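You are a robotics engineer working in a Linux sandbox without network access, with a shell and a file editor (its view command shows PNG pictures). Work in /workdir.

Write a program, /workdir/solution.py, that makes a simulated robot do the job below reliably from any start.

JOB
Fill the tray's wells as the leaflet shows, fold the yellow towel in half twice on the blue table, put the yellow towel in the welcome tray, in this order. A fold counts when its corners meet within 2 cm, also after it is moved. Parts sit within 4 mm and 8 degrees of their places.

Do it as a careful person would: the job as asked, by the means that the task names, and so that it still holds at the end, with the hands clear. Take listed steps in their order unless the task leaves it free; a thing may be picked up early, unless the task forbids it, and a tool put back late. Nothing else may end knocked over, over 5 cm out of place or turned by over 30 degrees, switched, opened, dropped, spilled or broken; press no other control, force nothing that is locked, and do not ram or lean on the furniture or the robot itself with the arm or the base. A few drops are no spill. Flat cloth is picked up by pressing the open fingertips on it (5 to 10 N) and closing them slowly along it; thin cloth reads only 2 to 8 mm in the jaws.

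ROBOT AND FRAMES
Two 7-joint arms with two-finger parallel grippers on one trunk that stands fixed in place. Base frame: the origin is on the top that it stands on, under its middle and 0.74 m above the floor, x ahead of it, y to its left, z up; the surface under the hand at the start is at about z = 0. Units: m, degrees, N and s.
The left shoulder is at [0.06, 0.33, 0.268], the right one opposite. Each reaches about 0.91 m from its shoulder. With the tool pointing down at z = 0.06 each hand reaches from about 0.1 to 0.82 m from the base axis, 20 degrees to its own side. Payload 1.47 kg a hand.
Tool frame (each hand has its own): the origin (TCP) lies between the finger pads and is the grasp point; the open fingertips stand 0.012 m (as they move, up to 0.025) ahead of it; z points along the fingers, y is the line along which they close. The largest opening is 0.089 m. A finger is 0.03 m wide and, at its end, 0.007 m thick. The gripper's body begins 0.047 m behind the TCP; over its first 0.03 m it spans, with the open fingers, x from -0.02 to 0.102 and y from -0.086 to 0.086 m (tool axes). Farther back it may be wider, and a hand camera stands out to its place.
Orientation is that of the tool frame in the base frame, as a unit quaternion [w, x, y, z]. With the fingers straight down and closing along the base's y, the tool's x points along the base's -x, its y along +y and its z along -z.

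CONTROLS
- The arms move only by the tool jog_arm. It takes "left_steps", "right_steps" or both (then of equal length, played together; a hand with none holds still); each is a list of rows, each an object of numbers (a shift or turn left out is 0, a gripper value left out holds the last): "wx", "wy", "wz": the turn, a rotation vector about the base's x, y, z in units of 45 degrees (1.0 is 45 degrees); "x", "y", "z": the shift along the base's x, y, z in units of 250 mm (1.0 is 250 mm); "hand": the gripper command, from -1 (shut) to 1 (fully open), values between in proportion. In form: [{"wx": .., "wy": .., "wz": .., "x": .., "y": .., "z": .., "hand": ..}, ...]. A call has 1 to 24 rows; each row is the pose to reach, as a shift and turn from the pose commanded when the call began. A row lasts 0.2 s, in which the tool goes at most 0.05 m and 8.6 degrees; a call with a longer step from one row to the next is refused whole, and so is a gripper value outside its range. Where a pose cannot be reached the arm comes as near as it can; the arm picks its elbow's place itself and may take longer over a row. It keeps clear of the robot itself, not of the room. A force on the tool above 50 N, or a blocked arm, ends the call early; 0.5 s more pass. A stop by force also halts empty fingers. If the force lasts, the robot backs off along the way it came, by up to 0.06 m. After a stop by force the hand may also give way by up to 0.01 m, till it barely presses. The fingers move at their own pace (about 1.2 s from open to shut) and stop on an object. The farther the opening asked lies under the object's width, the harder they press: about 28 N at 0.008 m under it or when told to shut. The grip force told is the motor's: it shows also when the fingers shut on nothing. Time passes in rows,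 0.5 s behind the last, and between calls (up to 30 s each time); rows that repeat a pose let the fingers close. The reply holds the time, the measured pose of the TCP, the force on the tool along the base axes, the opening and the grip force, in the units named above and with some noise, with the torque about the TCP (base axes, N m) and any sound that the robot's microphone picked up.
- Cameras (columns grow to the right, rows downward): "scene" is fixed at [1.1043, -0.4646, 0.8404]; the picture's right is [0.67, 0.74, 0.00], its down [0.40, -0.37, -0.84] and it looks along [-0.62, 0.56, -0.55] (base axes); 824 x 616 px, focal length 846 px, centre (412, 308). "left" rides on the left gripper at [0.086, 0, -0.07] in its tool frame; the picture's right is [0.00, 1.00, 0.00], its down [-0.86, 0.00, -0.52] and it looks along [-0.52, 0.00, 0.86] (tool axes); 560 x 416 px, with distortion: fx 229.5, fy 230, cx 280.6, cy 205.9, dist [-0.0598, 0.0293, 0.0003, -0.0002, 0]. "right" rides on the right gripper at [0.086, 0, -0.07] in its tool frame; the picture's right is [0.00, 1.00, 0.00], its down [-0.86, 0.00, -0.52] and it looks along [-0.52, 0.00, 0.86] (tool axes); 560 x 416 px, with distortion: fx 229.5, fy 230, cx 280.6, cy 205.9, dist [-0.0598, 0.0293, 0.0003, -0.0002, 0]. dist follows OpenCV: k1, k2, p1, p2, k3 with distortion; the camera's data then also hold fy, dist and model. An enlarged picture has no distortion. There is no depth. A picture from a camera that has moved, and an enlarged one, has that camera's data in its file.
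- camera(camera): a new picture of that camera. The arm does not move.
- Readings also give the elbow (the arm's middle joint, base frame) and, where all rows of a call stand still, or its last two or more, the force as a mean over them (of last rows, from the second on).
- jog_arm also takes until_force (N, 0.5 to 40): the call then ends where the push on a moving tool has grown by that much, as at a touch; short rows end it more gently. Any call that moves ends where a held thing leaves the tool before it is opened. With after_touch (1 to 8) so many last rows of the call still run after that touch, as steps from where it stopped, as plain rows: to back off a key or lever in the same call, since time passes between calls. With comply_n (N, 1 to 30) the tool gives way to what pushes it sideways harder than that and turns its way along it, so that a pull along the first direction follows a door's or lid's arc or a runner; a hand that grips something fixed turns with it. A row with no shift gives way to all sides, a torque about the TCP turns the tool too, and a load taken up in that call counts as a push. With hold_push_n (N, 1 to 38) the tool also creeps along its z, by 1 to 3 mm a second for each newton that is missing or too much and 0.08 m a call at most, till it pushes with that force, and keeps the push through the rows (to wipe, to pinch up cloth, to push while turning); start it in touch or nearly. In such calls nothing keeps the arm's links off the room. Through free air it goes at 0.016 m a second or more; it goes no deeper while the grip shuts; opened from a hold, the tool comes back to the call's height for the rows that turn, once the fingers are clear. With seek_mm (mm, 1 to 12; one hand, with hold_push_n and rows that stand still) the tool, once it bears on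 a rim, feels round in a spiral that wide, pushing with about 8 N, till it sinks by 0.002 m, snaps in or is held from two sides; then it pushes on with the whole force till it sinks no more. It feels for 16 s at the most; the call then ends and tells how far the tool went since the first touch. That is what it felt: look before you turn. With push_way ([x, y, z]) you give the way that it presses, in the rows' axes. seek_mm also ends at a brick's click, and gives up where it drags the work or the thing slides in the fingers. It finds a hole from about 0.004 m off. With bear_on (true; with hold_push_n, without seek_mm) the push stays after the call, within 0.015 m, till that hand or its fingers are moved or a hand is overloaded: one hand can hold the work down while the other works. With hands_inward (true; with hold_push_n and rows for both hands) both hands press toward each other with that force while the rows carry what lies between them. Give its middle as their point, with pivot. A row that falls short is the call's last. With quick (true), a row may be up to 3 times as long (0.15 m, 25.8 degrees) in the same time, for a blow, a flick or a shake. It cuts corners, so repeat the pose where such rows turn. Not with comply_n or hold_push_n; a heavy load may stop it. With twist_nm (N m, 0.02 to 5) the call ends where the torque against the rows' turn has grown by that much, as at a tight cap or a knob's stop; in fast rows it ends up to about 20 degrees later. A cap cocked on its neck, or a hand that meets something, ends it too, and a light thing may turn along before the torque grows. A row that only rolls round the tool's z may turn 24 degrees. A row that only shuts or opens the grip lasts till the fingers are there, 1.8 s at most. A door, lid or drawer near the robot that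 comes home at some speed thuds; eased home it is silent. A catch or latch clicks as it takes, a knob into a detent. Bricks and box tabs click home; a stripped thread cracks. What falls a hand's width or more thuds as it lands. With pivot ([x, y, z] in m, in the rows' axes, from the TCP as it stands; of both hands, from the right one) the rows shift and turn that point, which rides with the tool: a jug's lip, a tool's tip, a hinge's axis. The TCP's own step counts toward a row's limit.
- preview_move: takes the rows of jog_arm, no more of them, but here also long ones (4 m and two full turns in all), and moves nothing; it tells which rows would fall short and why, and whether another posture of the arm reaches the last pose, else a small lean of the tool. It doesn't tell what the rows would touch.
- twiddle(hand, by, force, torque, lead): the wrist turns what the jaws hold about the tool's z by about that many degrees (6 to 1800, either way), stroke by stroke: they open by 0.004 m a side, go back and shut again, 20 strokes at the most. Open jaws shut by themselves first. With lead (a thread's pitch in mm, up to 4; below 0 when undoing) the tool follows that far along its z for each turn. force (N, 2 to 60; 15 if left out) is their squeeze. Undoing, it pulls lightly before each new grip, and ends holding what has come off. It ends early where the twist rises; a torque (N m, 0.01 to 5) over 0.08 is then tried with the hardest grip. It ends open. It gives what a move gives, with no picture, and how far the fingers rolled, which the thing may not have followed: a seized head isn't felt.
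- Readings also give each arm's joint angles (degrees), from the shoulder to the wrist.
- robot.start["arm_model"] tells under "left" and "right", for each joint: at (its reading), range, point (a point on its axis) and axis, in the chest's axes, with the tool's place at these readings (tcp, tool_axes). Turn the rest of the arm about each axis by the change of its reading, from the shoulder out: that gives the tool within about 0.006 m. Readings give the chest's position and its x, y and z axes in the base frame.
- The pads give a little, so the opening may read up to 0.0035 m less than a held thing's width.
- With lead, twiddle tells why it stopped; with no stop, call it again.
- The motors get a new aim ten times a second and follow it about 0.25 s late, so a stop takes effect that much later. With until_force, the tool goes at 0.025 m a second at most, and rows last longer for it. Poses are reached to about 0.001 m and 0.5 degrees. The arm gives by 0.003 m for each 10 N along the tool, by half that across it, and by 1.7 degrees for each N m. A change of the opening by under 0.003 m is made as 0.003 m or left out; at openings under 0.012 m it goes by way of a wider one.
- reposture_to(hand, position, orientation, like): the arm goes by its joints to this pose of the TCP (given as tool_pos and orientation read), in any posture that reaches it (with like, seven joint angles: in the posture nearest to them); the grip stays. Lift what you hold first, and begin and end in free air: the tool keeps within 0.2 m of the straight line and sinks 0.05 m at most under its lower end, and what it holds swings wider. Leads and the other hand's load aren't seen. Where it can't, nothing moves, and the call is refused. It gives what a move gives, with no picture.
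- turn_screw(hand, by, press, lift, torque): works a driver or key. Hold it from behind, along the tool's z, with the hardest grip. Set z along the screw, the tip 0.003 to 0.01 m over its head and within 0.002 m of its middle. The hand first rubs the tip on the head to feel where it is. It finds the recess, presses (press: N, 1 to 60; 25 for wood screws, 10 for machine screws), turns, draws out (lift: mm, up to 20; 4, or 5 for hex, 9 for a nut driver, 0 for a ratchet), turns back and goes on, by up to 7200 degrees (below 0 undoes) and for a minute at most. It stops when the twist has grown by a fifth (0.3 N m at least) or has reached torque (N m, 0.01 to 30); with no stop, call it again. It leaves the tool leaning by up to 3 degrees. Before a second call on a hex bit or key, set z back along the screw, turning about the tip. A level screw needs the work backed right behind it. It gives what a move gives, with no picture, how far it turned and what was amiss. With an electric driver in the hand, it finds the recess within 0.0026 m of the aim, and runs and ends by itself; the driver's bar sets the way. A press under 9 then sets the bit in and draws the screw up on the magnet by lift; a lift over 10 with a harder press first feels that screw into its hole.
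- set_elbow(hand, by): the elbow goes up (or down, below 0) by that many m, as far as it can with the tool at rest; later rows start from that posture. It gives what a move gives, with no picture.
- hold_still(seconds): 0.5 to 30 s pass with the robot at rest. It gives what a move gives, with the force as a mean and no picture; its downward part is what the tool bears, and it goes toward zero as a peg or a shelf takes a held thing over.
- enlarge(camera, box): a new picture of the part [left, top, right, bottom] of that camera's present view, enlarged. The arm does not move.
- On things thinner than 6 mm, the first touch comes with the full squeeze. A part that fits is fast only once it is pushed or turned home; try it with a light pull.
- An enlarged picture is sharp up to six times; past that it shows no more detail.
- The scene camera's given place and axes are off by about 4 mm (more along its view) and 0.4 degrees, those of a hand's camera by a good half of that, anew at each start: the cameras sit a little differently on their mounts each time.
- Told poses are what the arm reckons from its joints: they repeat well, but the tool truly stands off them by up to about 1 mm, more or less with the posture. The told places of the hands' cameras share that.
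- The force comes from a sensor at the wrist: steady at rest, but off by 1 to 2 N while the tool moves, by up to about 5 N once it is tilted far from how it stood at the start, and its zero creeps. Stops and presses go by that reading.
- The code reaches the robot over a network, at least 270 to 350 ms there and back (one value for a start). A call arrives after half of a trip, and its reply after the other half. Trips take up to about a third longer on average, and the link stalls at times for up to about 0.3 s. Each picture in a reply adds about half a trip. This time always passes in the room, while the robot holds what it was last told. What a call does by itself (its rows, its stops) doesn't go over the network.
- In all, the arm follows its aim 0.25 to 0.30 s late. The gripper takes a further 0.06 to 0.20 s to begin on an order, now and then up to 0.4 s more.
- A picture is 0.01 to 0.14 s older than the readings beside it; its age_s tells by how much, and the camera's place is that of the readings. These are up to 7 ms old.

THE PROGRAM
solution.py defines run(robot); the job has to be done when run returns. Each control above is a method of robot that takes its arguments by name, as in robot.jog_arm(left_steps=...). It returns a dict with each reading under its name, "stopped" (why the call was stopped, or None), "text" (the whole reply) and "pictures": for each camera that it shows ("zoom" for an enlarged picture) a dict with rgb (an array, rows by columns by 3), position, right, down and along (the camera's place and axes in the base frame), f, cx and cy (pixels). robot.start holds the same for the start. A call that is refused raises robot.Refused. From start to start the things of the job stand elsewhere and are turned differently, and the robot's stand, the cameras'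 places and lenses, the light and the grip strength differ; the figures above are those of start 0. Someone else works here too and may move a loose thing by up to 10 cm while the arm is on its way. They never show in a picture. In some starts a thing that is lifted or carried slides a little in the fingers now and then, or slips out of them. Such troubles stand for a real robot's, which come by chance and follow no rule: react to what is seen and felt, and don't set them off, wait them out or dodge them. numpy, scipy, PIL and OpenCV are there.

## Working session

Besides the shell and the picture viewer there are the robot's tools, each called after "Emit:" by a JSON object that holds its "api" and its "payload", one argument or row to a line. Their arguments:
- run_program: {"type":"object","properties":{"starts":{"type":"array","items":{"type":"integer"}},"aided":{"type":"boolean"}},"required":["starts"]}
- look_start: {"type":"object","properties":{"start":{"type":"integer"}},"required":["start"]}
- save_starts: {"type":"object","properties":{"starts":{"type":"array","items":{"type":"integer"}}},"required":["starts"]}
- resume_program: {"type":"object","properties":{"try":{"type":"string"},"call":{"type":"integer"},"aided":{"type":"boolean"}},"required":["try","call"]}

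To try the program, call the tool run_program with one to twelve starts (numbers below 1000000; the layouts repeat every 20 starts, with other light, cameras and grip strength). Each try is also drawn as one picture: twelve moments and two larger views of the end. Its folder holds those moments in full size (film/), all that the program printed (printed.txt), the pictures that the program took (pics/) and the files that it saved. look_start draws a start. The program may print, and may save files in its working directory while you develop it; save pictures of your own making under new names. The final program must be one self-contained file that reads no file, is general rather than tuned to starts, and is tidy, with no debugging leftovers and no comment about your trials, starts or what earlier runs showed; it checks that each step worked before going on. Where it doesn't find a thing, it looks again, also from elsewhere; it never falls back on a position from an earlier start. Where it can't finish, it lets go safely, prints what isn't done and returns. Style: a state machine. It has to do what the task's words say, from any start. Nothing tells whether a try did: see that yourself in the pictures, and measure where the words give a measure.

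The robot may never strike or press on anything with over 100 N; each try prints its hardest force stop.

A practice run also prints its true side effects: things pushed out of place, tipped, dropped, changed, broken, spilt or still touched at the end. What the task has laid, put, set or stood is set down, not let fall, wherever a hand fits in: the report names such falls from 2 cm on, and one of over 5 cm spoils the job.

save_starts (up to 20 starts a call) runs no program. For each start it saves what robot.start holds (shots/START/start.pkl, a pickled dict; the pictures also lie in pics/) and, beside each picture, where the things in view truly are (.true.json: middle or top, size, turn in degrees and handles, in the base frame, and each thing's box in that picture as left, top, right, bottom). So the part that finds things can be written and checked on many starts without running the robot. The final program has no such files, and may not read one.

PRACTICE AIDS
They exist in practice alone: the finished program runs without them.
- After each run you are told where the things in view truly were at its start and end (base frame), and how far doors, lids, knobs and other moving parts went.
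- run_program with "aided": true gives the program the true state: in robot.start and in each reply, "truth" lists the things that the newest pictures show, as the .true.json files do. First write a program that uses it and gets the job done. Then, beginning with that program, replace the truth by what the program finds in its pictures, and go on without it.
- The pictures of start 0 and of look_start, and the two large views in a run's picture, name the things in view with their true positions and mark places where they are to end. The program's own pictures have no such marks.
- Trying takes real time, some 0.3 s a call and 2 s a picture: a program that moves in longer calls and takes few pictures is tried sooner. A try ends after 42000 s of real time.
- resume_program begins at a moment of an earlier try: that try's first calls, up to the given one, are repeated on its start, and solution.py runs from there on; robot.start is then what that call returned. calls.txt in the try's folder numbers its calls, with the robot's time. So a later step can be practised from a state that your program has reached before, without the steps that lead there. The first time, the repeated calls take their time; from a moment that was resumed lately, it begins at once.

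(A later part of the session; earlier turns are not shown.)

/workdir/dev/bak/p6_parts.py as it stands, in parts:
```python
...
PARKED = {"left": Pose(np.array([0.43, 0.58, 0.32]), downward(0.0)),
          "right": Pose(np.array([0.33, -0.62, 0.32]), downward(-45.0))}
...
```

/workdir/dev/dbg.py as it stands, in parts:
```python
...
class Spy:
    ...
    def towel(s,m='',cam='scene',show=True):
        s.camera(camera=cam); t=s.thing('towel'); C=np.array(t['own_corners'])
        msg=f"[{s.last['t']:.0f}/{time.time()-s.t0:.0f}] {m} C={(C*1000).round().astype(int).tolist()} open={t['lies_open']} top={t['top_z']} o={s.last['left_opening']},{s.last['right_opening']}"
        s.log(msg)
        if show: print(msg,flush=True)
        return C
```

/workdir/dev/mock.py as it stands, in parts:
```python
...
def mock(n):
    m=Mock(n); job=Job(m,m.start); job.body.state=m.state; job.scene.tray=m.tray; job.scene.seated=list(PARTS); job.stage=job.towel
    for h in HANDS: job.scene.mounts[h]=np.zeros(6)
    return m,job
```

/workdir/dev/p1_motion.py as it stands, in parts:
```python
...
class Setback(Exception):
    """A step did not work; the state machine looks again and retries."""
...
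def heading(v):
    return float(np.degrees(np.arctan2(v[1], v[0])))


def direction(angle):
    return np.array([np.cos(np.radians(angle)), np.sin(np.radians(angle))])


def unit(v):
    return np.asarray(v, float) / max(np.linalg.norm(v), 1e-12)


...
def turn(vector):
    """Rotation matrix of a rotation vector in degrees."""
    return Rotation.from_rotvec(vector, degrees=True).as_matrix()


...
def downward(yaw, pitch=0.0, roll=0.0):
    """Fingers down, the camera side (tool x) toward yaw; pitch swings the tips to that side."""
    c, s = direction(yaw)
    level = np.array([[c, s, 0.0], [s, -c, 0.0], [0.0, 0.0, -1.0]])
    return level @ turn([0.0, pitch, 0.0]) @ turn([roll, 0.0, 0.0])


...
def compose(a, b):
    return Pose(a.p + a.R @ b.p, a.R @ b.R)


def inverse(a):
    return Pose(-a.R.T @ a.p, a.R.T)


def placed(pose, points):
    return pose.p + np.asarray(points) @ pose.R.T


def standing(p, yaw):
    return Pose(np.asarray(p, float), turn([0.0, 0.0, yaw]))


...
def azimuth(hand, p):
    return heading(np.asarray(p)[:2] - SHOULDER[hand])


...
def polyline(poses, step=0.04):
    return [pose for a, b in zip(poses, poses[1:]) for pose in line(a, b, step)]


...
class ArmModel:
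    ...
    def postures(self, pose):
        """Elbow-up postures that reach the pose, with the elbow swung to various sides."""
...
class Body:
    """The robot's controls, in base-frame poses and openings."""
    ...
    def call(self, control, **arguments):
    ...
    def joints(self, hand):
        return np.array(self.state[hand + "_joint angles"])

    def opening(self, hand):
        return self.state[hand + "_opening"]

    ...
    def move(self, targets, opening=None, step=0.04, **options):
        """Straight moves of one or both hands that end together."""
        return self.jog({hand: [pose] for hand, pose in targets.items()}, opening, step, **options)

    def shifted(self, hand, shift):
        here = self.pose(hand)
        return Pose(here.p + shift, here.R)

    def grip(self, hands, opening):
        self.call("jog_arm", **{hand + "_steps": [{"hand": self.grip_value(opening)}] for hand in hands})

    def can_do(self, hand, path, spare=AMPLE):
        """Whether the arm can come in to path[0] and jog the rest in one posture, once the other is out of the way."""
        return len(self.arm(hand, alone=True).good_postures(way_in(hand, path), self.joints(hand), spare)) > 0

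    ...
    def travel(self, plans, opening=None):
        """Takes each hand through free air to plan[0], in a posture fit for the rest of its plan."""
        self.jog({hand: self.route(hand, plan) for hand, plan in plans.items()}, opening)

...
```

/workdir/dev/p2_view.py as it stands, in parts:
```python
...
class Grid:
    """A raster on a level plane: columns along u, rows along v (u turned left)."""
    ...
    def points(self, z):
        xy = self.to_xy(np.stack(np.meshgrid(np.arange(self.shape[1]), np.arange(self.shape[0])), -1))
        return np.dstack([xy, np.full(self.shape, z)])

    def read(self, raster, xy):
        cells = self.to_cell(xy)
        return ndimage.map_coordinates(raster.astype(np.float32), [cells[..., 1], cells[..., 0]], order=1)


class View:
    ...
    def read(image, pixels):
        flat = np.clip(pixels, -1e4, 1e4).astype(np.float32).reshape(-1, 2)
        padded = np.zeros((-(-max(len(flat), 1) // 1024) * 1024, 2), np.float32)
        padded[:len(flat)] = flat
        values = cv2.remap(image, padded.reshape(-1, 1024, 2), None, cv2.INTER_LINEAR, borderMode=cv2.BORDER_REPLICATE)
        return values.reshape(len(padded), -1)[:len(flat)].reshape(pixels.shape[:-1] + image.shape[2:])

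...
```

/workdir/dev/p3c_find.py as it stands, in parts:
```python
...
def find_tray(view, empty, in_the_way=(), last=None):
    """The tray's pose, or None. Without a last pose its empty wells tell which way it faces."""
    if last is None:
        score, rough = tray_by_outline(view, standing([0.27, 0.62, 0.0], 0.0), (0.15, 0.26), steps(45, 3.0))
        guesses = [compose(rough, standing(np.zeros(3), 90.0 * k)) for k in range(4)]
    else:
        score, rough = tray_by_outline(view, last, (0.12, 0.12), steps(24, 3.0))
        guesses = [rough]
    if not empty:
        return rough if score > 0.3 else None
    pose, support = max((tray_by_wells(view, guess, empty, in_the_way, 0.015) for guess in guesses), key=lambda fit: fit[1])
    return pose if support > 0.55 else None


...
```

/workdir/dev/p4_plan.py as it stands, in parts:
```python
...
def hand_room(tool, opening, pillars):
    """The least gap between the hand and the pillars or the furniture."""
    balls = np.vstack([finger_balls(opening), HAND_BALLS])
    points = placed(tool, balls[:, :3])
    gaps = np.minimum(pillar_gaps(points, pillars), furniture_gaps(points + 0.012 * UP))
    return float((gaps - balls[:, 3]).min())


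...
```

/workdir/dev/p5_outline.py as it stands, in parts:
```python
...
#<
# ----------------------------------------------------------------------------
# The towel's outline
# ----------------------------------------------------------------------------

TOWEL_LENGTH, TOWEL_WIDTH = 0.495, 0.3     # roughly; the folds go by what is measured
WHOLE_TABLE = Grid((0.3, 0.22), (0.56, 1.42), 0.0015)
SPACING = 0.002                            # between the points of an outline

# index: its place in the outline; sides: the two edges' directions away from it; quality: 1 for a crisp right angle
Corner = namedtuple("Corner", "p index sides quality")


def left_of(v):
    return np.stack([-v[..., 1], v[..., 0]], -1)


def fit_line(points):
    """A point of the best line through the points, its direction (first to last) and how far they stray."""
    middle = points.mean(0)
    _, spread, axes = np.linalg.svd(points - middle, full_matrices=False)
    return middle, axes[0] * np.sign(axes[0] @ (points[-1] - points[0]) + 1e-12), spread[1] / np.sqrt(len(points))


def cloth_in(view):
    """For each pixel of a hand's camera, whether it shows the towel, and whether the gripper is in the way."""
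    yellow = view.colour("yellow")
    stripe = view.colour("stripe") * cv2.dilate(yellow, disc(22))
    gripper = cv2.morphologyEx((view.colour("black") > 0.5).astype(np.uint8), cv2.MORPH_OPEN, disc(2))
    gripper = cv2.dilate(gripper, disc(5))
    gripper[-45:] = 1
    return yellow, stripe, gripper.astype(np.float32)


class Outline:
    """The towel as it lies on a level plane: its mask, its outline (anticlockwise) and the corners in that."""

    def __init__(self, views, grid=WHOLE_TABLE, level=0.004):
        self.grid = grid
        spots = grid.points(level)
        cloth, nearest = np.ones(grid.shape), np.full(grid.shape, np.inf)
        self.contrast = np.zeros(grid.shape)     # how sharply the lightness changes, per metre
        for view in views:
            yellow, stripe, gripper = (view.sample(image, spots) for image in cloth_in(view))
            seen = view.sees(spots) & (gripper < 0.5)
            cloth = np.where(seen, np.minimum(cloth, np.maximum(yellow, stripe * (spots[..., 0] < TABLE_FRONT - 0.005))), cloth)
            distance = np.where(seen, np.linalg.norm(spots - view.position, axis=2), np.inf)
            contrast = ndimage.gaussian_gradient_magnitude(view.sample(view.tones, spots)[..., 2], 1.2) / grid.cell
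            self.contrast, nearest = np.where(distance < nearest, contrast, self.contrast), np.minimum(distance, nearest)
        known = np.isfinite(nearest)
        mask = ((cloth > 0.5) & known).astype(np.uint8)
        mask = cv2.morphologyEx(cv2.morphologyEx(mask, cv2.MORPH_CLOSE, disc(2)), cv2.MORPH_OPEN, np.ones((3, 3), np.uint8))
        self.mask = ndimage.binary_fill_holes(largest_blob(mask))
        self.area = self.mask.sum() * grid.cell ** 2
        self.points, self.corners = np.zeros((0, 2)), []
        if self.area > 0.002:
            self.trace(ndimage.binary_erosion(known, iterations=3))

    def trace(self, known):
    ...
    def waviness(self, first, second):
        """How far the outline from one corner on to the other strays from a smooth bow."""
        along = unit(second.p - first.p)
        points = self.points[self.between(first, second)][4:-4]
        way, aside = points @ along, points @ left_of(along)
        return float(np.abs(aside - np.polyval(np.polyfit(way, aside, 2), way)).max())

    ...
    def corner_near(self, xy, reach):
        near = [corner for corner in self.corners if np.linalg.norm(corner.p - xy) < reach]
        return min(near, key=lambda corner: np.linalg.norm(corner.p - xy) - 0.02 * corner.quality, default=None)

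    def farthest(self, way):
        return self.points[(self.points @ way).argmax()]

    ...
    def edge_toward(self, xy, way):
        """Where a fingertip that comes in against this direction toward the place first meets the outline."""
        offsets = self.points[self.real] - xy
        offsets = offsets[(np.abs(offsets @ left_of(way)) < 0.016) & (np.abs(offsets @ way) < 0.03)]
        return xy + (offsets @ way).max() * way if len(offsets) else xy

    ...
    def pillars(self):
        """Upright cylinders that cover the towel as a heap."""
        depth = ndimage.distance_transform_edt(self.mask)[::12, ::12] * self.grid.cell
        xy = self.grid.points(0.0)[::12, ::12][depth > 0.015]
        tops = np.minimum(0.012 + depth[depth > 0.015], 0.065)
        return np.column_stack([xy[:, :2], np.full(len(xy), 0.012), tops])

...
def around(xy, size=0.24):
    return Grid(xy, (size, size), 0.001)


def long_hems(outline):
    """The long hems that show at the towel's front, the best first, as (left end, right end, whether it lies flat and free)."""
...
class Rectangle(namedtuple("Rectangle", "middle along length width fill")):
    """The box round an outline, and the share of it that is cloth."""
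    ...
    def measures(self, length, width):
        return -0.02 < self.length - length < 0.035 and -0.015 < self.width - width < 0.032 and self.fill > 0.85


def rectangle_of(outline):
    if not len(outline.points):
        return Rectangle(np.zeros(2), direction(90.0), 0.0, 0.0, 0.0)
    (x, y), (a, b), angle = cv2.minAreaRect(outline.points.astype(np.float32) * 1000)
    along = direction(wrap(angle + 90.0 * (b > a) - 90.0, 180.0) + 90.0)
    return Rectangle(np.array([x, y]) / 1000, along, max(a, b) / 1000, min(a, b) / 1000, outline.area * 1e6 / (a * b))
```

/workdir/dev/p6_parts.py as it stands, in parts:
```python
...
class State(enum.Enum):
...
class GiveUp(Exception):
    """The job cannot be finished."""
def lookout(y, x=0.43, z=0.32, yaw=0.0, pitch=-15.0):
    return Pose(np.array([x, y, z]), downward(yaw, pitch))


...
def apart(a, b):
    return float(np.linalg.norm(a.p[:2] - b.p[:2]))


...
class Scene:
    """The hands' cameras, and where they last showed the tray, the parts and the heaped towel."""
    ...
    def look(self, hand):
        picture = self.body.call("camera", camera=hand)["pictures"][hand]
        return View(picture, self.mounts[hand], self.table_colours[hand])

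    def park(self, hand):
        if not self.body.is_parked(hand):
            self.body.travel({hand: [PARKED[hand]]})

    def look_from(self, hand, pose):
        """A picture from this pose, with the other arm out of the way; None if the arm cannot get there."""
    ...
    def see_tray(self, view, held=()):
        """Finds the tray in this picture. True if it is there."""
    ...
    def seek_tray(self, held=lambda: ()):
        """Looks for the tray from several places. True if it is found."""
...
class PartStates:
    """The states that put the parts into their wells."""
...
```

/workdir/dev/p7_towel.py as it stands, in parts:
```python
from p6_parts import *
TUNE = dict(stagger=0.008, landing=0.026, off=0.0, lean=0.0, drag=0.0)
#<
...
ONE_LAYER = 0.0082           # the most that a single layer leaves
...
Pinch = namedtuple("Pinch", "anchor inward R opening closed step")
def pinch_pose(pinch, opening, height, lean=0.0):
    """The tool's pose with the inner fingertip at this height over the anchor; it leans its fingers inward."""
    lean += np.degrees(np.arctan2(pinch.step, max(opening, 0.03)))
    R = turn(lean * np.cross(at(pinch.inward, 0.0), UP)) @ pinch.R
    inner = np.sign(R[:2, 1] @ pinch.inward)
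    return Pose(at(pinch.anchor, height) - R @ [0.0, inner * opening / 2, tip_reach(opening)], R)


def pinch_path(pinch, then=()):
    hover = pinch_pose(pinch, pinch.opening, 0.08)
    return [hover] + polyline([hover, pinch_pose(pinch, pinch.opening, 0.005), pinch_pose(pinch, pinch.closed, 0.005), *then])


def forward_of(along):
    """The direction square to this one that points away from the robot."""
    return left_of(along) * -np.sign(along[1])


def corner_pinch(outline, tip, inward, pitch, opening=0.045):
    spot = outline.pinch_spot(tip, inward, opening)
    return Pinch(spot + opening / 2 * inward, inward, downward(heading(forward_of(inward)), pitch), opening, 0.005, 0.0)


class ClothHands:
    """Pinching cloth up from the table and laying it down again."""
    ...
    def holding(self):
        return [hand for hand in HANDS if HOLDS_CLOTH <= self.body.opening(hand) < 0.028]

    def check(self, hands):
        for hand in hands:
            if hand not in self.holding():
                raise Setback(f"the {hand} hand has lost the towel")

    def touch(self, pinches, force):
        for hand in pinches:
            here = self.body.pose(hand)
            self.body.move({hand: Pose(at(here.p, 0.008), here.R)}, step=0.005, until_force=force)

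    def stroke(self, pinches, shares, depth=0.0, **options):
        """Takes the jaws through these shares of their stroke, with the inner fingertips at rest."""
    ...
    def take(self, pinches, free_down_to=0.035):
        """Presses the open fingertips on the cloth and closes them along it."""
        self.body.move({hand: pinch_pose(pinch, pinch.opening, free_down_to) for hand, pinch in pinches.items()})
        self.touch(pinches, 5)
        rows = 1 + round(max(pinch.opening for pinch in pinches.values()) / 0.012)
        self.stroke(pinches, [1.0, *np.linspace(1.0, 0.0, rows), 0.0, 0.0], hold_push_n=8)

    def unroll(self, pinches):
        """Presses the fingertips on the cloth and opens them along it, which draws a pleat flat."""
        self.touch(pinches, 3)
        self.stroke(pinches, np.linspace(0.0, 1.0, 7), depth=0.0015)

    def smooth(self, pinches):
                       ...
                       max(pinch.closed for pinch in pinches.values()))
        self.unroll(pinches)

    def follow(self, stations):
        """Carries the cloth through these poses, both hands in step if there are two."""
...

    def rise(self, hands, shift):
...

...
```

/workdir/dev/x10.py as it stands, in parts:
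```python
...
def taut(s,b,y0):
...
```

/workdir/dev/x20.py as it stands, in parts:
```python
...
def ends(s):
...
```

```bash
cd /workdir/dev; python3 - <<'E'
s=open('p7_towel.py').read()
a=s.index('# ----------------------------------------------------------------------------\n# States: the towel')
head=s[:a].replace('TUNE = dict(stagger=0.008, landing=0.026, off=0.0, lean=0.0, drag=0.0)','TUNE = dict(stagger=0.008, landing=0.026, end=1)')
head=head.replace('''    def unroll(self, pinches):
        """Presses the fingertips on the cloth and opens them along it, which draws a pleat flat."""
        self.touch(pinches, 3)
        self.stroke(pinches, np.linspace(0.0, 1.0, 7), depth=0.0015)
''','''    def unroll(self, pinches, depth=0.0015):
        """Presses the fingertips on the cloth and opens them along it, which draws a pleat flat."""
        self.touch(pinches, 3)
        self.stroke(pinches, np.linspace(0.0, 1.0, 7), depth)
''')
body='''# ----------------------------------------------------------------------------
# States: the towel
# ----------------------------------------------------------------------------

LEFTWARD = np.array([0.0, 1.0])
# (x, z, pitch) of both hands: from hanging in front of the table, back over its edge and down
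HANGING = (0.57, 0.34, 0.0)
HALF_LAID = [(0.57, 0.28, 0.0), (0.45, 0.23, 0.0), (0.36, 0.17, -6.0), (0.29, 0.13, -10.0)]
LAID = [(0.27, 0.12, -14.0), (0.215, 0.045, -20.0)]
# (y toward the hand's own side, z, pitch) of one hand: up over the table's far side, then back and down
TRAIL = [(-0.15, 0.36, 20.0), (-0.26, 0.57, 65.0), (-0.2, 0.51, 55.0), (0.0, 0.31, 25.0), (0.26, 0.05, 0.0)]
CARRY_HEIGHT = 0.37          # the packet hangs clear of the parts from here

# reach: how far from the packet's end the inner fingertip stands; aside: how far toward its hems;
# landing: (way left to go, height, lean) as it is set down
PacketHold = namedtuple("PacketHold", "reach opening aside landing")
PACKET_HOLDS = {1: PacketHold(0.086, 0.078, 0.035, [(0.005, 0.06, -35.0), (0.0, 0.022, -35.0), (0.0, 0.022, 0.0)]),
                -1: PacketHold(0.1, 0.085, 0.01, [(0.0, 0.04, 0.0)])}


def over_corner(corner, ahead):
    return Pose(at(corner - 0.015 * ahead, 0.11), downward(heading(ahead)))


class TowelStates:
    """The states that spread the towel, fold it twice and put it into the tray."""

    def __init__(self, body, scene):
        self.body, self.scene = body, scene
        self.cloth = ClothHands(body)
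        self.outline = None
        self.choice = None       # the corners to take and the hands' pitches there
        self.drawn_by = None     # the hand that has just drawn the towel out
        self.hangs = 0           # how often it was hung out since
        self.misses = 0          # the tips in a row by which it could not be drawn out
        self.ends = None         # the front corners (left, right) of the folded towel
        self.packet = None       # the twice folded towel, its axis toward the open end
        self.tries = Counter()

    @property
    def centre(self):
        """The y about which the towel is worked, clear of the tray."""
        corners = placed(self.scene.tray, [at(TRAY_HALF * signs, 0.0) for signs in itertools.product((-1, 1), repeat=2)])
        return float(np.clip(corners[:, 1].min() - 0.36, -0.06, 0.0))

    @property
    def bed(self):
        """The middle of the tray's compartment for the towel."""
        return placed(self.scene.tray, [BED_MIDDLE, 0.0, 0.0])[:2]

    def abreast(self, half_span, x, z, pitch):
        return {hand: lookout(self.centre + SIDE[hand] * half_span, x, z, pitch=pitch) for hand in HANDS}

    def go_both(self, plans, opening):
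        self.body.side_by_side = True
        self.body.travel(plans, opening)

    def overview(self):
        """Finds the towel's outline from over the working place, else from farther along the table."""
        self.go_both({hand: [pose] for hand, pose in self.abreast(0.17, 0.45, 0.33, -15.0).items()}, 0.045)
        self.body.side_by_side = False
        self.outline = Outline([self.scene.look(hand) for hand in HANDS])
        for hand, pose in (("left", PARKED["left"]), ("right", lookout(-0.36))):
            if self.outline.area < 0.008:
                view = self.scene.look_from(hand, pose)
                self.outline = Outline([view] if view else [])
        if self.outline.area < 0.008:
            raise GiveUp("the towel is not on the table")
        return self.outline

    def close_up(self, hand, spot, level=0.004):
        return Outline([self.scene.look(hand)], around(spot), level)

    def view_towel(self):
        """Hangs the towel out by a long hem if one shows, else by its diagonal once that is drawn out."""
        outline = self.overview()
        for left, right, flat in long_hems(outline) if self.hangs < 4 else []:
            if self.choose(left, right):
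                return State.FIRST_FOLD if flat and outline.area > 0.095 else State.SPREAD
        left, right = outline.farthest(LEFTWARD), outline.farthest(-LEFTWARD)
        if self.drawn_by and np.linalg.norm(left - right) > 0.49 and self.choose(left, right):
            return State.SPREAD
        return State.DRAW_OUT

    def start_over(self):
        """The towel is folded badly and has to be shaken out again."""
        self.hangs = 4
        return State.VIEW_TOWEL

    def choose(self, left, right):
        """Chooses these tips for the two hands. True if they can take them."""
        tips, along = {"left": left, "right": right}, unit(left - right)
        self.body.side_by_side = True
        pitches = {hand: self.pitch_for(hand, tips[hand], -SIDE[hand] * along) for hand in HANDS}
        self.body.side_by_side = False
        self.choice = tips, pitches
        return None not in pitches.values()

    def pitch_for(self, hand, tip, inward):
        for pitch in (0.0, -15.0, 15.0):
            pinch = corner_pinch(self.outline, tip, inward, pitch)
            path = pinch_path(pinch, [pinch_pose(pinch, 0.005, 0.1)])
            if hand_room(path[-1], 0.045, self.scene.pillars(None, False)) > 0.0 and self.body.can_do(hand, path):
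                return pitch
        return None

    def take_corners(self, tips, pitches, inwards, one_layer):
        """Pinches the towel at these tips, each after a close look."""
        body = self.body
        pinches = {hand: corner_pinch(self.outline, tips[hand], inwards[hand], pitches[hand]) for hand in tips}
        body.side_by_side = len(tips) == 2
        body.travel({hand: pinch_path(pinch) for hand, pinch in pinches.items()}, 0.045)
        todo, openings = list(tips), dict.fromkeys(tips, 0.045)
        for attempt in range(4):
            for hand in todo:
                near = self.close_up(hand, tips[hand])
                corner = near.corner_near(tips[hand], 0.03)
                if not near.real.any() or np.linalg.norm(near.points[near.real] - tips[hand], axis=1).min() > 0.035:
                    raise Setback("the towel no longer lies as it did")
                pinches[hand] = corner_pinch(near, corner.p if corner else tips[hand], inwards[hand], pitches[hand], openings[hand])
            self.cloth.take({hand: pinches[hand] for hand in todo})
            doubled = [hand for hand in todo if one_layer and body.opening(hand) > ONE_LAYER and attempt < 2]
            todo = [hand for hand in todo if hand not in self.cloth.holding() or hand in doubled]
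            if not todo:
                return
            for hand in todo:
                openings[hand] += -0.008 if hand in doubled else 0.007
                if hand in doubled:
                    self.cloth.unroll({hand: pinches[hand]})
                body.grip([hand], openings[hand])
            body.move({hand: pinch_path(pinches[hand])[0] for hand in todo})
        raise Setback("the towel's corner could not be pinched")

    def draw_towel_out(self):
        """Lifts the towel by one tip, so that it falls open, and draws it out along the table."""
        outline = self.outline
        tips = ([outline.farthest(-SIDE[self.drawn_by] * LEFTWARD)] if self.drawn_by else []) + outline.tips()
        self.misses += 1
        for tip in np.roll(tips, 1 - self.misses, 0):
            inward = unit(outline.middle - tip + 1e-6 * LEFTWARD)
            for hand in HANDS if tip[1] > outline.middle[1] else HANDS[::-1]:
                pitch = self.pitch_for(hand, tip, inward)
                if pitch is not None:
                    self.scene.park(OTHER[hand])
                    self.take_corners({hand: tip}, {hand: pitch}, {hand: inward}, one_layer=True)
                    self.misses = 0
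                    return self.trail(hand)
        raise Setback("no hand can reach a tip of the towel")

    def trail(self, hand):
        """Lifts what one hand holds till it hangs free, and lays it down toward that hand's side."""
        body, here = self.body, self.body.pose(hand)
        spots = [np.array([0.37, self.centre + SIDE[hand] * y, z]) for y, z, _ in TRAIL]
        path = [Pose(spot, downward(azimuth(hand, spot), pitch)) for spot, (_, _, pitch) in zip(spots, TRAIL)]
        self.cloth.follow([{hand: Pose(at(here.p, max(here.p[2], 0.2)), here.R)}])
        body.travel({hand: [path[0]] + polyline(path)})
        self.cloth.follow([{hand: pose} for pose in path[1:]])
        body.grip([hand], 0.05)
        self.cloth.rise([hand], 0.1 * UP)
        self.drawn_by, self.hangs = hand, 0
        return State.VIEW_TOWEL

    def hang_out(self, one_layer):
        """Takes the chosen corners and hangs the towel out taut. Returns half the hands' span."""
        body = self.body
        tips, pitches = self.choice
        along = unit(tips["left"] - tips["right"])
        self.hangs += 1
        self.drawn_by = None
        self.take_corners(tips, pitches, {hand: -SIDE[hand] * along for hand in HANDS}, one_layer)
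        half = max(0.1, apart(body.pose("left"), body.pose("right")) / 2 - 0.005)
        self.cloth.follow([{hand: body.shifted(hand, 0.07 * UP) for hand in HANDS},
                           self.abreast(half, 0.45, 0.3, 0.0), self.abreast(half, *HANGING)])
        body.move(self.abreast(0.3, *HANGING), until_force=2)
        self.cloth.check(HANDS)
        return apart(body.pose("left"), body.pose("right")) / 2 - 0.002

    def lay_back(self, half, stations):
        self.cloth.follow([self.abreast(min(half, 0.23) if x < 0.3 else half, x, z, pitch) for x, z, pitch in stations])
        self.body.grip(HANDS, 0.05)
        self.cloth.rise(HANDS, [-0.01, 0.0, 0.08])
        return State.VIEW_TOWEL

    def spread_towel(self):
        return self.lay_back(self.hang_out(one_layer=False), HALF_LAID[:-1] + LAID)

    def lower_hem(self):
        """The ends (left, right) of the hem that lies on the table under the hands, if it is whole and flat."""
        outline = Outline([self.scene.look(hand) for hand in HANDS], Grid((0.45, self.centre), (0.24, 0.72), 0.001), 0.003)
        left, right = (outline.corner_near(np.array([0.45, self.centre + SIDE[hand] * TOWEL_LENGTH / 2]), 0.07) for hand in HANDS)
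        if left is None or right is None or min(left.quality, right.quality) < 0.2:
            return None
        square = abs(np.linalg.norm(left.p - right.p) - TOWEL_LENGTH) < 0.03 and abs(left.p[0] - right.p[0]) < 0.05
        return (left.p, right.p) if square and outline.waviness(right, left) < 0.004 else None

    def make_first_fold(self):
        """Lays the hanging towel's lower half on the table and the held hem on the lower one."""
        half = self.hang_out(one_layer=True)
        self.cloth.follow([self.abreast(half, *station) for station in HALF_LAID + [(0.35, 0.115, 10.0)]])
        hem = self.lower_hem()
        if hem is None:
            return self.lay_back(half, LAID)
        along = unit(hem[0] - hem[1])
        middle, ahead = np.mean(hem, 0) + TUNE["stagger"] * along, forward_of(along)
        R = downward(heading(ahead))
        self.cloth.follow([{hand: Pose(at(middle - back * ahead + SIDE[hand] * half * along, z), R) for hand in HANDS}
                           for back, z in ((0.08, 0.1), (0.04, 0.07), (0.018, 0.042))])
        laid = {hand: Pinch(middle - 0.018 * ahead + SIDE[hand] * (half - 0.0025) * along, -SIDE[hand] * along, R, 0.055, 0.005, 0.0)
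                for hand in HANDS}
        self.cloth.unroll(laid)
        self.cloth.rise(HANDS, 0.03 * UP)
        self.cloth.smooth({hand: pinch._replace(anchor=pinch.anchor + 0.008 * pinch.inward, opening=0.06, closed=0.025)
                           for hand, pinch in laid.items()})
        self.cloth.rise(HANDS, 0.08 * UP)
        return State.CHECK_STRIP

    def check_strip(self):
        """Measures the once folded towel and finds the front corners of its ends."""
        strip = rectangle_of(self.overview())
        print(f"strip: {strip.length:.3f} by {strip.width:.3f}, fill {strip.fill:.2f}")
        if not strip.measures(TOWEL_LENGTH, TOWEL_WIDTH / 2):
            return self.start_over()
        ahead = forward_of(strip.along)
        self.ends = {hand: strip.corner(SIDE[hand] * strip.along, ahead) for hand in HANDS}
        self.go_both({hand: [over_corner(end, ahead)] for hand, end in self.ends.items()}, 0.06)
        for hand in HANDS:
            corner = self.close_up(hand, self.ends[hand], 0.006).corner_near(self.ends[hand], 0.03)
            if corner is None:
                return self.look_again(State.CHECK_STRIP)
            self.ends[hand] = corner.p
        return State.SECOND_FOLD

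    def look_again(self, state):
        """The folded towel's corner is not where it was: it is measured anew, and every third time folded anew."""
        self.tries[state] += 1
        return state if self.tries[state] % 3 else self.start_over()

    def make_second_fold(self):
        """Scoops one end of the strip up and turns it over on to the other end."""
        body = self.body
        body.side_by_side = False
        for hand in HANDS:
            pinch, path = self.second_fold_plan(hand)
            if body.can_do(hand, pinch_path(pinch, path)):
                break
        else:
            return self.start_over()
        self.scene.park(OTHER[hand])
        body.travel({hand: pinch_path(pinch, path)}, pinch.opening)
        start = self.ends[OTHER[hand]]
        if self.close_up(hand, start, 0.006).corner_near(start, 0.012) is None:
            return self.look_again(State.CHECK_STRIP)
        self.cloth.take({hand: pinch})
        self.cloth.check([hand])
        self.cloth.follow([{hand: pose} for pose in path])
        body.grip([hand], 0.04)
        self.cloth.rise([hand], at(0.07 * pinch.inward, 0.04))
        self.packet = Rectangle(self.ends[hand] - TOWEL_LENGTH / 4 * pinch.inward - TOWEL_WIDTH / 4 * forward_of(pinch.inward),
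                                pinch.inward, TOWEL_LENGTH / 2, TOWEL_WIDTH / 2, 1.0)
        return State.CHECK_PACKET

    def second_fold_plan(self, hand):
        start, end = self.ends[OTHER[hand]], self.ends[hand]
        length, along = np.linalg.norm(end - start), unit(end - start)
        ahead = forward_of(along)
        start, R = start - 0.055 * ahead, downward(heading(ahead))
        stations = [(0.07, 0.08, 10), (0.13, 0.16, 25), (0.52 * length, 0.215, 40), (0.72 * length, 0.18, 48),
                    (length - TUNE["landing"] - 0.035, 0.11, 48), (length - TUNE["landing"], 0.045, 48)]
        path = [Pose(at(start + way * along, z), turn(lean * np.cross(UP, at(along, 0.0))) @ R) for way, z, lean in stations]
        return Pinch(start + 0.056 * along, along, R, 0.06, 0.011, 0.004), path

    def measure_packet(self, level):
        """Finds the twice folded towel from above, near where it was. True if it has its size."""
        middle = self.packet.middle
        for yaw in (0.0, azimuth("left", middle), 90.0):
            view = self.scene.look_from("left", Pose(at(middle + 0.03 * direction(yaw), 0.23), downward(yaw, -12.0)))
            found = rectangle_of(Outline([view] if view else [], around(middle, 0.5), level))
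            print(f"packet: {found.length:.3f} by {found.width:.3f}, fill {found.fill:.2f}")
            if found.measures(TOWEL_LENGTH / 2, TOWEL_WIDTH / 2):
                self.packet = found._replace(along=found.along * np.sign(found.along @ self.packet.along))
                return True
        return False

    def check_packet(self):
        if not self.scene.seek_tray():
            raise GiveUp("the tray was not found again")
        if not self.measure_packet(0.012):
            return self.start_over()
        ahead = forward_of(self.packet.along)
        self.scene.look_from("left", over_corner(self.packet.corner(self.packet.along, ahead), ahead))
        return State.STOW

    def layings(self, pinch, ahead=0.06):
        """Ways to lay the held packet into the tray, as the pinch once it lies and the path from a view of the tray."""
        tray, length, hold = self.scene.tray, self.packet.length, PACKET_HOLDS[TUNE["end"]]
        hang, options = length - hold.reach, []
        for way in (tray.R[:2, 1], -tray.R[:2, 1]):
            spin = turn([0.0, 0.0, heading(way) - heading(-pinch.inward)])
            anchor = self.bed + hold.aside * spin[:2, :2] @ forward_of(pinch.inward) + (hang - length / 2) * way
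            laid = pinch._replace(anchor=anchor, inward=-way, R=spin @ pinch.R, opening=FULL_OPENING)
            stations = [(hang - 0.012, CARRY_HEIGHT - 0.04, 0.0), (hang - 0.012, hang + 0.025, 0.0), (hang - 0.05, hang - 0.02, 0.0),
                        (0.35 * hang, 0.6 * hang, 0.0), *hold.landing]
            path = [Pose(at(tray.p + ahead * laid.R[:, 0], CARRY_HEIGHT), laid.R)]
            path += [pinch_pose(laid._replace(anchor=anchor - back * way), laid.closed, TRAY_FLOOR + z, lean) for back, z, lean in stations]
            room = min(hand_room(tool, 0.03, self.scene.pillars(None, False)) for tool in path)
            if room > 0.0 and self.body.can_do("left", [path[0]] + polyline(path)):
                options.append((room, laid, path))
        return [option[1:] for option in sorted(options, key=lambda option: -option[0])]

    def stowing_plan(self):
        """How the left hand takes the packet and lays it, if possible in one posture: (pinch, lift, laying); or None."""
        hold, plans = PACKET_HOLDS[TUNE["end"]], []
        along, hang = TUNE["end"] * self.packet.along, self.packet.length - hold.reach
        anchor = self.packet.middle + (self.packet.length / 2 - hold.reach) * along + hold.aside * forward_of(along)
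        for facing in (forward_of(along), -forward_of(along)):
            pinch = Pinch(anchor, -along, downward(heading(facing)), hold.opening, 0.02, 0.0)
            lift = [pinch_pose(pinch._replace(anchor=anchor - back * along), pinch.closed, z)
                    for back, z in ((0.02, 0.08), (0.6 * hang, hang), (0.9 * hang, hang + 0.06), (0.9 * hang, CARRY_HEIGHT - 0.025))]
            if self.body.can_do("left", pinch_path(pinch, lift)):
                plans += [(pinch, lift, laying) for laying in self.layings(pinch)]
        return next((plan for plan in plans if self.body.can_do("left", whole_carry(*plan))), plans[0] if plans else None)

    def come_over_tray(self, pinch, laying):
        """Takes the hanging packet over the tray, wherever that now is. Returns how to lay it."""
        scene = self.scene
        for ahead in (0.06, 0.14, -0.02, 0.06, None):
            planned_for, (laid, path) = scene.tray, laying
            self.body.travel({"left": [path[0]] + polyline(path)})
            self.cloth.check(["left"])
            seen = scene.see_tray(scene.look("left"))
            if seen and apart(scene.tray, planned_for) < 0.015:
                shift = compose(scene.tray, inverse(planned_for))
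                return (laid._replace(anchor=placed(shift, at(laid.anchor, 0.0))[:2], inward=shift.R[:2, :2] @ laid.inward,
                                      R=shift.R @ laid.R), [compose(shift, pose) for pose in path[1:]])
            options = [] if ahead is None else self.layings(pinch, 0.06 if seen else ahead)
            if not options:
                break
            laying = max(options, key=lambda option: option[0].inward @ laid.inward)
        raise Setback("the towel could not be brought over the tray")

    def stow_packet(self):
        """Pinches a pleat near the packet's end, carries it hanging and lays it into the tray."""
        body, hold = self.body, PACKET_HOLDS[TUNE["end"]]
        plan = self.stowing_plan()
        if plan is None:
            return self.start_over()
        pinch, lift, laying = plan
        carry = whole_carry(*plan)
        body.travel({"left": carry if body.can_do("left", carry) else pinch_path(pinch, lift)}, pinch.opening)
        end = pinch.anchor - hold.reach * pinch.inward
        near = self.close_up("left", end, 0.012)
        if near.corner_near(self.packet.corner(-pinch.inward, pinch.R[:2, 0]), 0.028) is None:
            return self.look_again(State.CHECK_PACKET)
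        self.cloth.take({"left": pinch._replace(anchor=near.edge_toward(end, -pinch.inward) + hold.reach * pinch.inward)})
        self.cloth.check(["left"])
        self.cloth.follow([{"left": pose} for pose in lift])
        laid, path = self.come_over_tray(pinch, laying)
        self.cloth.follow([{"left": pose} for pose in path])
        self.cloth.unroll({"left": laid}, depth=0.004)
        self.cloth.rise(["left"], 0.12 * UP)
        self.scene.look("left")
        self.packet = self.packet._replace(middle=self.bed, along=-TUNE["end"] * laid.inward)
        return State.CHECK_STOWED

    def check_stowed(self):
        self.measure_packet(TRAY_FLOOR + 0.014)
        return State.DONE

    def recover(self):
        """After a setback: what is still held of the towel is laid on the table, and the hands rise."""
        body = self.body
        body.call("hold_still", seconds=0.5)
        high = [hand for hand in self.cloth.holding() if body.pose(hand).p[2] > 0.08]
        if len(high) == 2:
            return self.lay_back(apart(body.pose("left"), body.pose("right")) / 2 - 0.005, HALF_LAID[2:-1] + LAID)
        free = [hand for hand in HANDS if hand not in high]
        body.grip(free, 0.05)
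        low = [hand for hand in free if body.pose(hand).p[2] < 0.12]
        if low:
            self.cloth.rise(low, 0.09 * UP)
        body.side_by_side = False
        for hand in high:
            self.scene.park(OTHER[hand])
            self.trail(hand)
        return State.VIEW_TOWEL


def whole_carry(pinch, lift, laying):
    path = laying[1]
    return pinch_path(pinch, lift) + arc("left", lift[-1], path[0]) + polyline(path)


# ----------------------------------------------------------------------------
# The state machine
# ----------------------------------------------------------------------------

class Job:
    def __init__(self, robot, start):
        self.body = Body(robot)
        self.scene = Scene(self.body, start)
        self.parts = PartStates(self.body, self.scene)
        self.towel = TowelStates(self.body, self.scene)
        self.stage = self.parts

    def step(self, state):
        if state is not State.RECOVER:
            self.stage = self.parts if hasattr(self.parts, state.value) else self.towel
        try:
            return getattr(self.stage, state.value)()
        except Setback as setback:
            print(f"{state.name}: {setback}")
            return State.RECOVER
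'''
open('p7_towel.py','w').write(head+body)
s=open('p3c_find.py').read()
s=s.replace("return rough if score > 0.3 else None","return rough if score > 0.38 else None")
open('p3c_find.py','w').write(s)
s=open('p5_outline.py').read()
s=s.replace("self.points, self.corners = np.zeros((0, 2)), []","self.points, self.real, self.corners = np.zeros((0, 2)), np.zeros(0, bool), []")
open('p5_outline.py','w').write(s)
E
(python3 t45.py "end=1" > /tmp/a1.txt 2>&1 &  python3 t45.py "end=-1" > /tmp/a2.txt 2>&1; wait); cut -c1-220 /tmp/a1.txt /tmp/a2.txt
```

```text
0 [23 63] -168 SECOND_FO: CHECK_PAC: STOW:R CHECK_STO: DONE [0.26] []
1 [24 68] 78 SECOND_FO: CHECK_PAC: STOW:RR CHECK_STO: DONE [0.26, 0.26] []
2 [28 59] 89 SECOND_FO: CHECK_PAC: STOW:R CHECK_STO: DONE [0.26] []
3 [28 71] 125 SECOND_FO: CHECK_PAC: STOW:RR CHECK_STO: DONE [0.26, 0.26] []
4 [27 62] -23 SECOND_FO: CHECK_PAC: STOW:RR CHECK_STO: DONE [0.26, 0.26] []
5 [25 59] -104 SECOND_FO: CHECK_PAC: STOW:RR CHECK_STO: DONE [0.26, 0.26] []
6 [24 63] 163 SECOND_FO: CHECK_PAC: STOW:RR CHECK_STO: DONE [0.26, 0.26] []
7 [26 71] -23 SECOND_FO: CHECK_PAC: STOW:RR CHECK_STO: DONE [0.26, 0.26] []
8 [26 59] 16 SECOND_FO: CHECK_PAC: STOW:RR CHECK_STO: DONE [0.26, 0.26] []
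9 [27 60] 64 SECOND_FO: CHECK_PAC: STOW:RR CHECK_STO: DONE [0.26, 0.26] []
10 [31 49] -172 SECOND_FO: CHECK_PAC: STOW:RR CHECK_STO: DONE [0.24, 0.25] []
11 [28 67] 71 SECOND_FO: CHECK_PAC: STOW:RR CHECK_STO: DONE [0.26, 0.26] []
12 [24 60] -11 SECOND_FO: CHECK_PAC: STOW:RR CHECK_STO: DONE [0.26, 0.26] []
13 [27 70] 8 SECOND_FO: CHECK_PAC: STOW:RR CHECK_STO: DONE [0.26, 0.26] []
14 [29 63] 66 SECOND_FO: CHECK_PAC: STOW:RR CHECK_STO: DONE [0.26, 0.26] []
15 [27 62] -125 SECOND_FO: CHECK_PAC: STOW:RR CHECK_STO: DONE [0.26, 0.26] []
16 [24 66] -13 SECOND_FO: CHECK_PAC: STOW:RR CHECK_STO: DONE [0.24, 0.23] []
17 [24 61] 14 SECOND_FO: CHECK_PAC: STOW:RR CHECK_STO: DONE [0.26, 0.26] []
18 [27 59] -77 SECOND_FO: CHECK_PAC: STOW:RR CHECK_STO: DONE [0.26, 0.26] []
19 [26 62] -120 SECOND_FO: CHECK_PAC: STOW:RR CHECK_STO: DONE [0.26, 0.26] []
0 [23 63] -168 SECOND_FO: CHECK_PAC: STOW:RR CHECK_STO: DONE [0.26, 0.37] []
1 [24 68] 78 SECOND_FO: CHECK_PAC: STOW:RR CHECK_STO: DONE [0.23, 0.26] []
2 [28 59] 89 SECOND_FO: CHECK_PAC: STOW:R CHECK_STO: DONE [0.26] []
3 [28 71] 125 SECOND_FO: CHECK_PAC: STOW:RR CHECK_STO: DONE [0.23, 0.26] []
4 [27 62] -23 SECOND_FO: CHECK_PAC: STOW:RR CHECK_STO: DONE [0.35, 0.36] []
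5 [25 59] -104 SECOND_FO: CHECK_PAC: STOW:RR CHECK_STO: DONE [0.36, 0.36] []
6 [24 63] 163 SECOND_FO: CHECK_PAC: STOW:RR CHECK_STO: DONE [0.36, 0.35] []
7 [26 71] -23 SECOND_FO: CHECK_PAC: STOW:RR CHECK_STO: DONE [0.23, 0.26] []
8 [26 59] 16 SECOND_FO: CHECK_PAC: STOW:RR CHECK_STO: DONE [0.36, 0.35] []
9 [27 60] 64 SECOND_FO: CHECK_PAC: STOW:RR CHECK_STO: DONE [0.23, 0.26] []
10 [31 49] -172 SECOND_FO: CHECK_PAC: STOW:RR CHECK_STO: DONE [0.34, 0.35] []
11 [28 67] 71 SECOND_FO: CHECK_PAC: STOW:RR CHECK_STO: DONE [0.23, 0.26] []
12 [24 60] -11 SECOND_FO: CHECK_PAC: STOW:RR CHECK_STO: DONE [0.35, 0.36] []
13 [27 70] 8 SECOND_FO: CHECK_PAC: STOW:RR CHECK_STO: DONE [0.23, 0.26] []
14 [29 63] 66 SECOND_FO: CHECK_PAC: STOW:RR CHECK_STO: DONE [0.23, 0.26] []
15 [27 62] -125 SECOND_FO: CHECK_PAC: STOW:RR CHECK_STO: DONE [0.35, 0.35] []
16 [24 66] -13 SECOND_FO: CHECK_PAC: STOW:RR CHECK_STO: DONE [0.35, 0.36] []
17 [24 61] 14 SECOND_FO: CHECK_PAC: STOW:RR CHECK_STO: DONE [0.35, 0.36] []
18 [27 59] -77 SECOND_FO: CHECK_PAC: STOW:RR CHECK_STO: DONE [0.23, 0.26] []
19 [26 62] -120 SECOND_FO: CHECK_PAC: STOW:RR CHECK_STO: DONE [0.35, 0.34] []
```

```bash
cd /workdir/dev; python3 - <<'E'
s=open('p7_towel.py').read()
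s=s.replace("for ahead in (0.06, 0.14, -0.02, 0.06, None):","for ahead in (0.14, -0.02, 0.06, 0.14, 0.06):")
s=s.replace("options = [] if ahead is None else self.layings(pinch, 0.06 if seen else ahead)","options = self.layings(pinch, 0.06 if seen else ahead)")
open('p7_towel.py','w').write(s)
E
cat > t51.py <<'E'
from mock import *
import sys,io,contextlib
import p7_towel
rng=np.random.default_rng(int(sys.argv[1]))
if len(sys.argv)>2: p7_towel.TRAIL[:]=eval(sys.argv[2])
for k in range(16):
    n=int(rng.integers(20)); m,job=mock(n); T=job.towel; out=[]; buf=io.StringIO()
    pos=[rng.uniform(0.27,0.38),rng.uniform(-0.2,0.29),0]; m.rect=(standing(pos,rng.uniform(0,180)),np.array([0.11,0.09]),0.006)
    with contextlib.redirect_stdout(buf):
        job.scene.park('right'); job.scene.park('left'); m.log=[]
        st=job.step(State.VIEW_TOWEL); out.append(st.name+''.join(m.log).replace('j','')); m.log=[]; m.minz=[]
        nx=job.step(State.DRAW_OUT); out.append(''.join(m.log)); m.log=[]; hand=T.drawn_by
        job.step(State.VIEW_TOWEL); out.append(''.join(m.log))
    print(n,np.round(pos[:2],2),round(T.centre,2),hand,out,nx.name,m.minz,buf.getvalue().strip())
E
(python3 t51.py 0 > /tmp/a1.txt 2>&1 &  python3 t51.py 1 > /tmp/a2.txt 2>&1; wait); cut -c1-220 /tmp/a1.txt /tmp/a2.txt
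```

```text
17 [ 0.3  -0.18] 0.0 left ['DRAW_OUT', 'jjjjjjjRjjjjj', 'j'] VIEW_TOWEL [0.26] 
12 [0.36 0.25] 0.0 right ['DRAW_OUT', 'jjjjjjjRjjjjj', 'j'] VIEW_TOWEL [0.26] 
19 [0.33 0.26] 0.0 right ['DRAW_OUT', 'jjjjjjjRjjjjj', 'j'] VIEW_TOWEL [0.26] 
14 [0.27 0.22] 0.0 right ['DRAW_OUT', 'jjjjjjjjjjj', 'j'] VIEW_TOWEL [] 
15 [0.29 0.22] 0.0 right ['DRAW_OUT', 'jjjjjjjjjjj', 'j'] VIEW_TOWEL [] 
14 [0.3  0.01] 0.0 right ['DRAW_OUT', 'jjjjjjjjjjj', 'j'] VIEW_TOWEL [] 
0 [0.34 0.12] 0.0 right ['DRAW_OUT', 'jjjjjjjjjjj', 'j'] VIEW_TOWEL [] 
2 [0.31 0.29] 0.0 right ['DRAW_OUT', 'jjjjjjjRjjjjj', 'j'] VIEW_TOWEL [0.26] 
7 [0.34 0.14] 0.0 left ['DRAW_OUT', 'jjjjjjjRjjjjj', 'j'] VIEW_TOWEL [0.26] 
13 [0.28 0.15] 0.0 right ['DRAW_OUT', 'jjjjjjjRjjjjj', 'j'] VIEW_TOWEL [0.26] 
7 [0.32 0.24] 0.0 right ['DRAW_OUT', 'jjjjjjjjjjj', 'j'] VIEW_TOWEL [] 
6 [0.31 0.08] 0.0 left ['DRAW_OUT', 'jjjjjjjRjjjjj', 'j'] VIEW_TOWEL [0.26] 
14 [ 0.31 -0.01] 0.0 left ['DRAW_OUT', 'jjjjjjjRjjjjj', 'j'] VIEW_TOWEL [0.26] 
11 [0.29 0.11] 0.0 right ['DRAW_OUT', 'jjjjjjjjjjj', 'j'] VIEW_TOWEL [] 
7 [ 0.36 -0.08] 0.0 left ['DRAW_OUT', 'jjjjjjjRjjjjj', 'j'] VIEW_TOWEL [0.26] 
16 [ 0.28 -0.04] 0.0 right ['DRAW_OUT', 'jjjjjjjRjjjjj', 'j'] VIEW_TOWEL [0.26] 
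9 [ 0.37 -0.13] 0.0 left ['DRAW_OUT', 'jjjjjjjRjjjjj', 'j'] VIEW_TOWEL [0.26] 
10 [0.3  0.01] -0.05 left ['DRAW_OUT', 'jjjjjjjRjjjjj', 'j'] VIEW_TOWEL [0.26] 
5 [ 0.33 -0.19] 0.0 right ['DRAW_OUT', 'jjjjjjjRjjjjj', 'j'] VIEW_TOWEL [0.26] 
8 [ 0.33 -0.04] 0.0 left ['DRAW_OUT', 'jjjjjjjRjjjjj', 'j'] VIEW_TOWEL [0.26] 
2 [ 0.32 -0.13] 0.0 left ['DRAW_OUT', 'jjjjjjjRjjjjj', 'j'] VIEW_TOWEL [0.26] 
6 [ 0.29 -0.07] 0.0 right ['DRAW_OUT', 'jjjjjjjRjjjjj', 'j'] VIEW_TOWEL [0.26] 
1 [0.32 0.28] 0.0 right ['DRAW_OUT', 'jjjjjjjjjjj', 'j'] VIEW_TOWEL [] 
5 [0.35 0.07] 0.0 left ['DRAW_OUT', 'jjjjjjRjjjjj', 'j'] VIEW_TOWEL [0.2] 
14 [0.38 0.05] 0.0 right ['DRAW_OUT', 'jjjjjjjjjjj', 'j'] VIEW_TOWEL [] 
3 [0.34 0.18] 0.0 right ['DRAW_OUT', 'jjjjjjjRjjjjj', 'j'] VIEW_TOWEL [0.26] 
15 [0.27 0.06] 0.0 right ['DRAW_OUT', 'jjjjjjjjjjj', 'j'] VIEW_TOWEL [] 
18 [0.28 0.11] 0.0 left ['DRAW_OUT', 'jjjjjjjRjjjjj', 'j'] VIEW_TOWEL [0.26] 
4 [0.3  0.21] 0.0 right ['DRAW_OUT', 'jjjjjjjjjjj', 'j'] VIEW_TOWEL [] 
11 [0.33 0.17] 0.0 right ['DRAW_OUT', 'jjjjjjjjjjj', 'j'] VIEW_TOWEL [] 
10 [0.35 0.19] -0.05 right ['DRAW_OUT', 'jjjjjjjRjjjjj', 'j'] VIEW_TOWEL [0.26] 
16 [ 0.36 -0.11] 0.0 left ['DRAW_OUT', 'jjjjjjjRjjjjj', 'j'] VIEW_TOWEL [0.26] 
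```

```bash
cd /workdir/dev; cat > t52.py <<'E'
from mock import *
m,job=mock(0); T=job.towel; B=job.body; job.scene.park('right'); job.scene.park('left')
def path(hand,TR,x=0.37):
    spots=[np.array([x,SIDE[hand]*y,z]) for y,z,_ in TR]; return [Pose(p,downward(azimuth(hand,p),t[2])) for p,t in zip(spots,TR)]
for hand in HANDS:
  arm=B.arm(hand,True)
  for TR in ([(-0.15,0.36,20),(-0.26,0.57,65),(-0.2,0.51,55),(0,0.31,25),(0.26,0.05,0)],
           [(-0.15,0.36,15),(-0.26,0.57,50),(-0.2,0.51,40),(0,0.31,10),(0.26,0.05,0)],
           [(-0.15,0.36,10),(-0.24,0.56,35),(-0.18,0.5,25),(0,0.31,0),(0.26,0.05,0)],
           [(-0.15,0.36,0),(-0.2,0.54,25),(-0.16,0.5,20),(0,0.31,0),(0.26,0.05,0)]):
    P=path(hand,TR); P=[P[0]]+polyline(P); q=arm.postures(P[0]); _,mg=arm.trace(q,P[1:])
    print(hand,TR[1],'q0',q[:,0].round().astype(int),'mg',(mg*1000).round().astype(int))
  P=lookout(SIDE[hand]*0.17,0.45,0.33); print(' now',B.joints(hand).round(), arm.trace(B.joints(hand)[None],arc(hand,B.pose(hand),path(hand,TR)[0]))[0].round())
E
python3 t52.py
```

```text
left (-0.26, 0.57, 65) q0 [162 132 117 102  87  72  57  42  27  12  -3 -18 -48] mg [   27 -1000    72    72    71    54    37    19     1   -17   -35   -37   -64]
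left (-0.26, 0.57, 50) q0 [117 102  87  72  57  42  27  12  -3] mg [   72    72    72    71    57    44    29    12 -1000]
left (-0.24, 0.56, 35) q0 [102  87  72  57  42  27  12] mg [30 31 32 32 32 31 26]
left (-0.2, 0.54, 25) q0 [87 72 57 42 27] mg [18 20 20 20 18]
 now [-17.  -7. -16. 109.  -2.  78. -32.] [[ 32.  25.  37.  67. -15.  93.   8.]]
right (-0.26, 0.57, 65) q0 [-48 -18  -3  12  27  42  57  72  87 102 117 132 162] mg [  -65   -37   -35   -17     0    19    37    48    48    48    48 -1000    27]
right (-0.26, 0.57, 50) q0 [ -3  12  27  42  57  72  87 102 117] mg [-8 12 29 43 47 47 47 47 47]
right (-0.24, 0.56, 35) q0 [ 12  27  42  57  72  87 102] mg [26 31 32 32 32 31 30]
right (-0.2, 0.54, 25) q0 [27 42 57 72 87] mg [19 20 21 20 19]
 now [-17. -18. -26. 118.  -8.  78.   5.] [[ 38.  23.  27.  68. -10.  92.   6.]]
```

```bash
cd /workdir/dev; sed -i 's/^TRAIL = .*/TRAIL = [(-0.15, 0.36, 10.0), (-0.25, 0.57, 42.0), (-0.19, 0.51, 30.0), (0.0, 0.31, 5.0), (0.27, 0.05, 0.0)]/' p7_towel.py
(python3 t51.py 0 > /tmp/a1.txt 2>&1 &  python3 t51.py 1 > /tmp/a2.txt 2>&1; wait); cut -c1-220 /tmp/a1.txt /tmp/a2.txt | awk '{print $(NF-3),$(NF-2),$(NF-1),$NF}' | sort | uniq -c
```

```text
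      2 'jjjjjjjRjjjjj', 'j'] VIEW_TOWEL [0.26]
     29 'jjjjjjjjjjj', 'j'] VIEW_TOWEL []
      1 no safe way there
```

```bash
cd /workdir/dev; grep -h "no safe\|R" /tmp/a1.txt /tmp/a2.txt | grep "no safe\|jR"
```

```text
6 [0.31 0.08] 0.0 left ['DRAW_OUT', 'jjjjjjjRjjjjj', 'j'] VIEW_TOWEL [0.26] 
14 [ 0.31 -0.01] 0.0 left ['DRAW_OUT', 'jjjjjjjRjjjjj', 'j'] VIEW_TOWEL [0.26] 
10 [0.3  0.01] -0.05 None ['DRAW_OUT', 'jjjjjj', 'j'] RECOVER [] DRAW_OUT: the left arm has no safe way there
```

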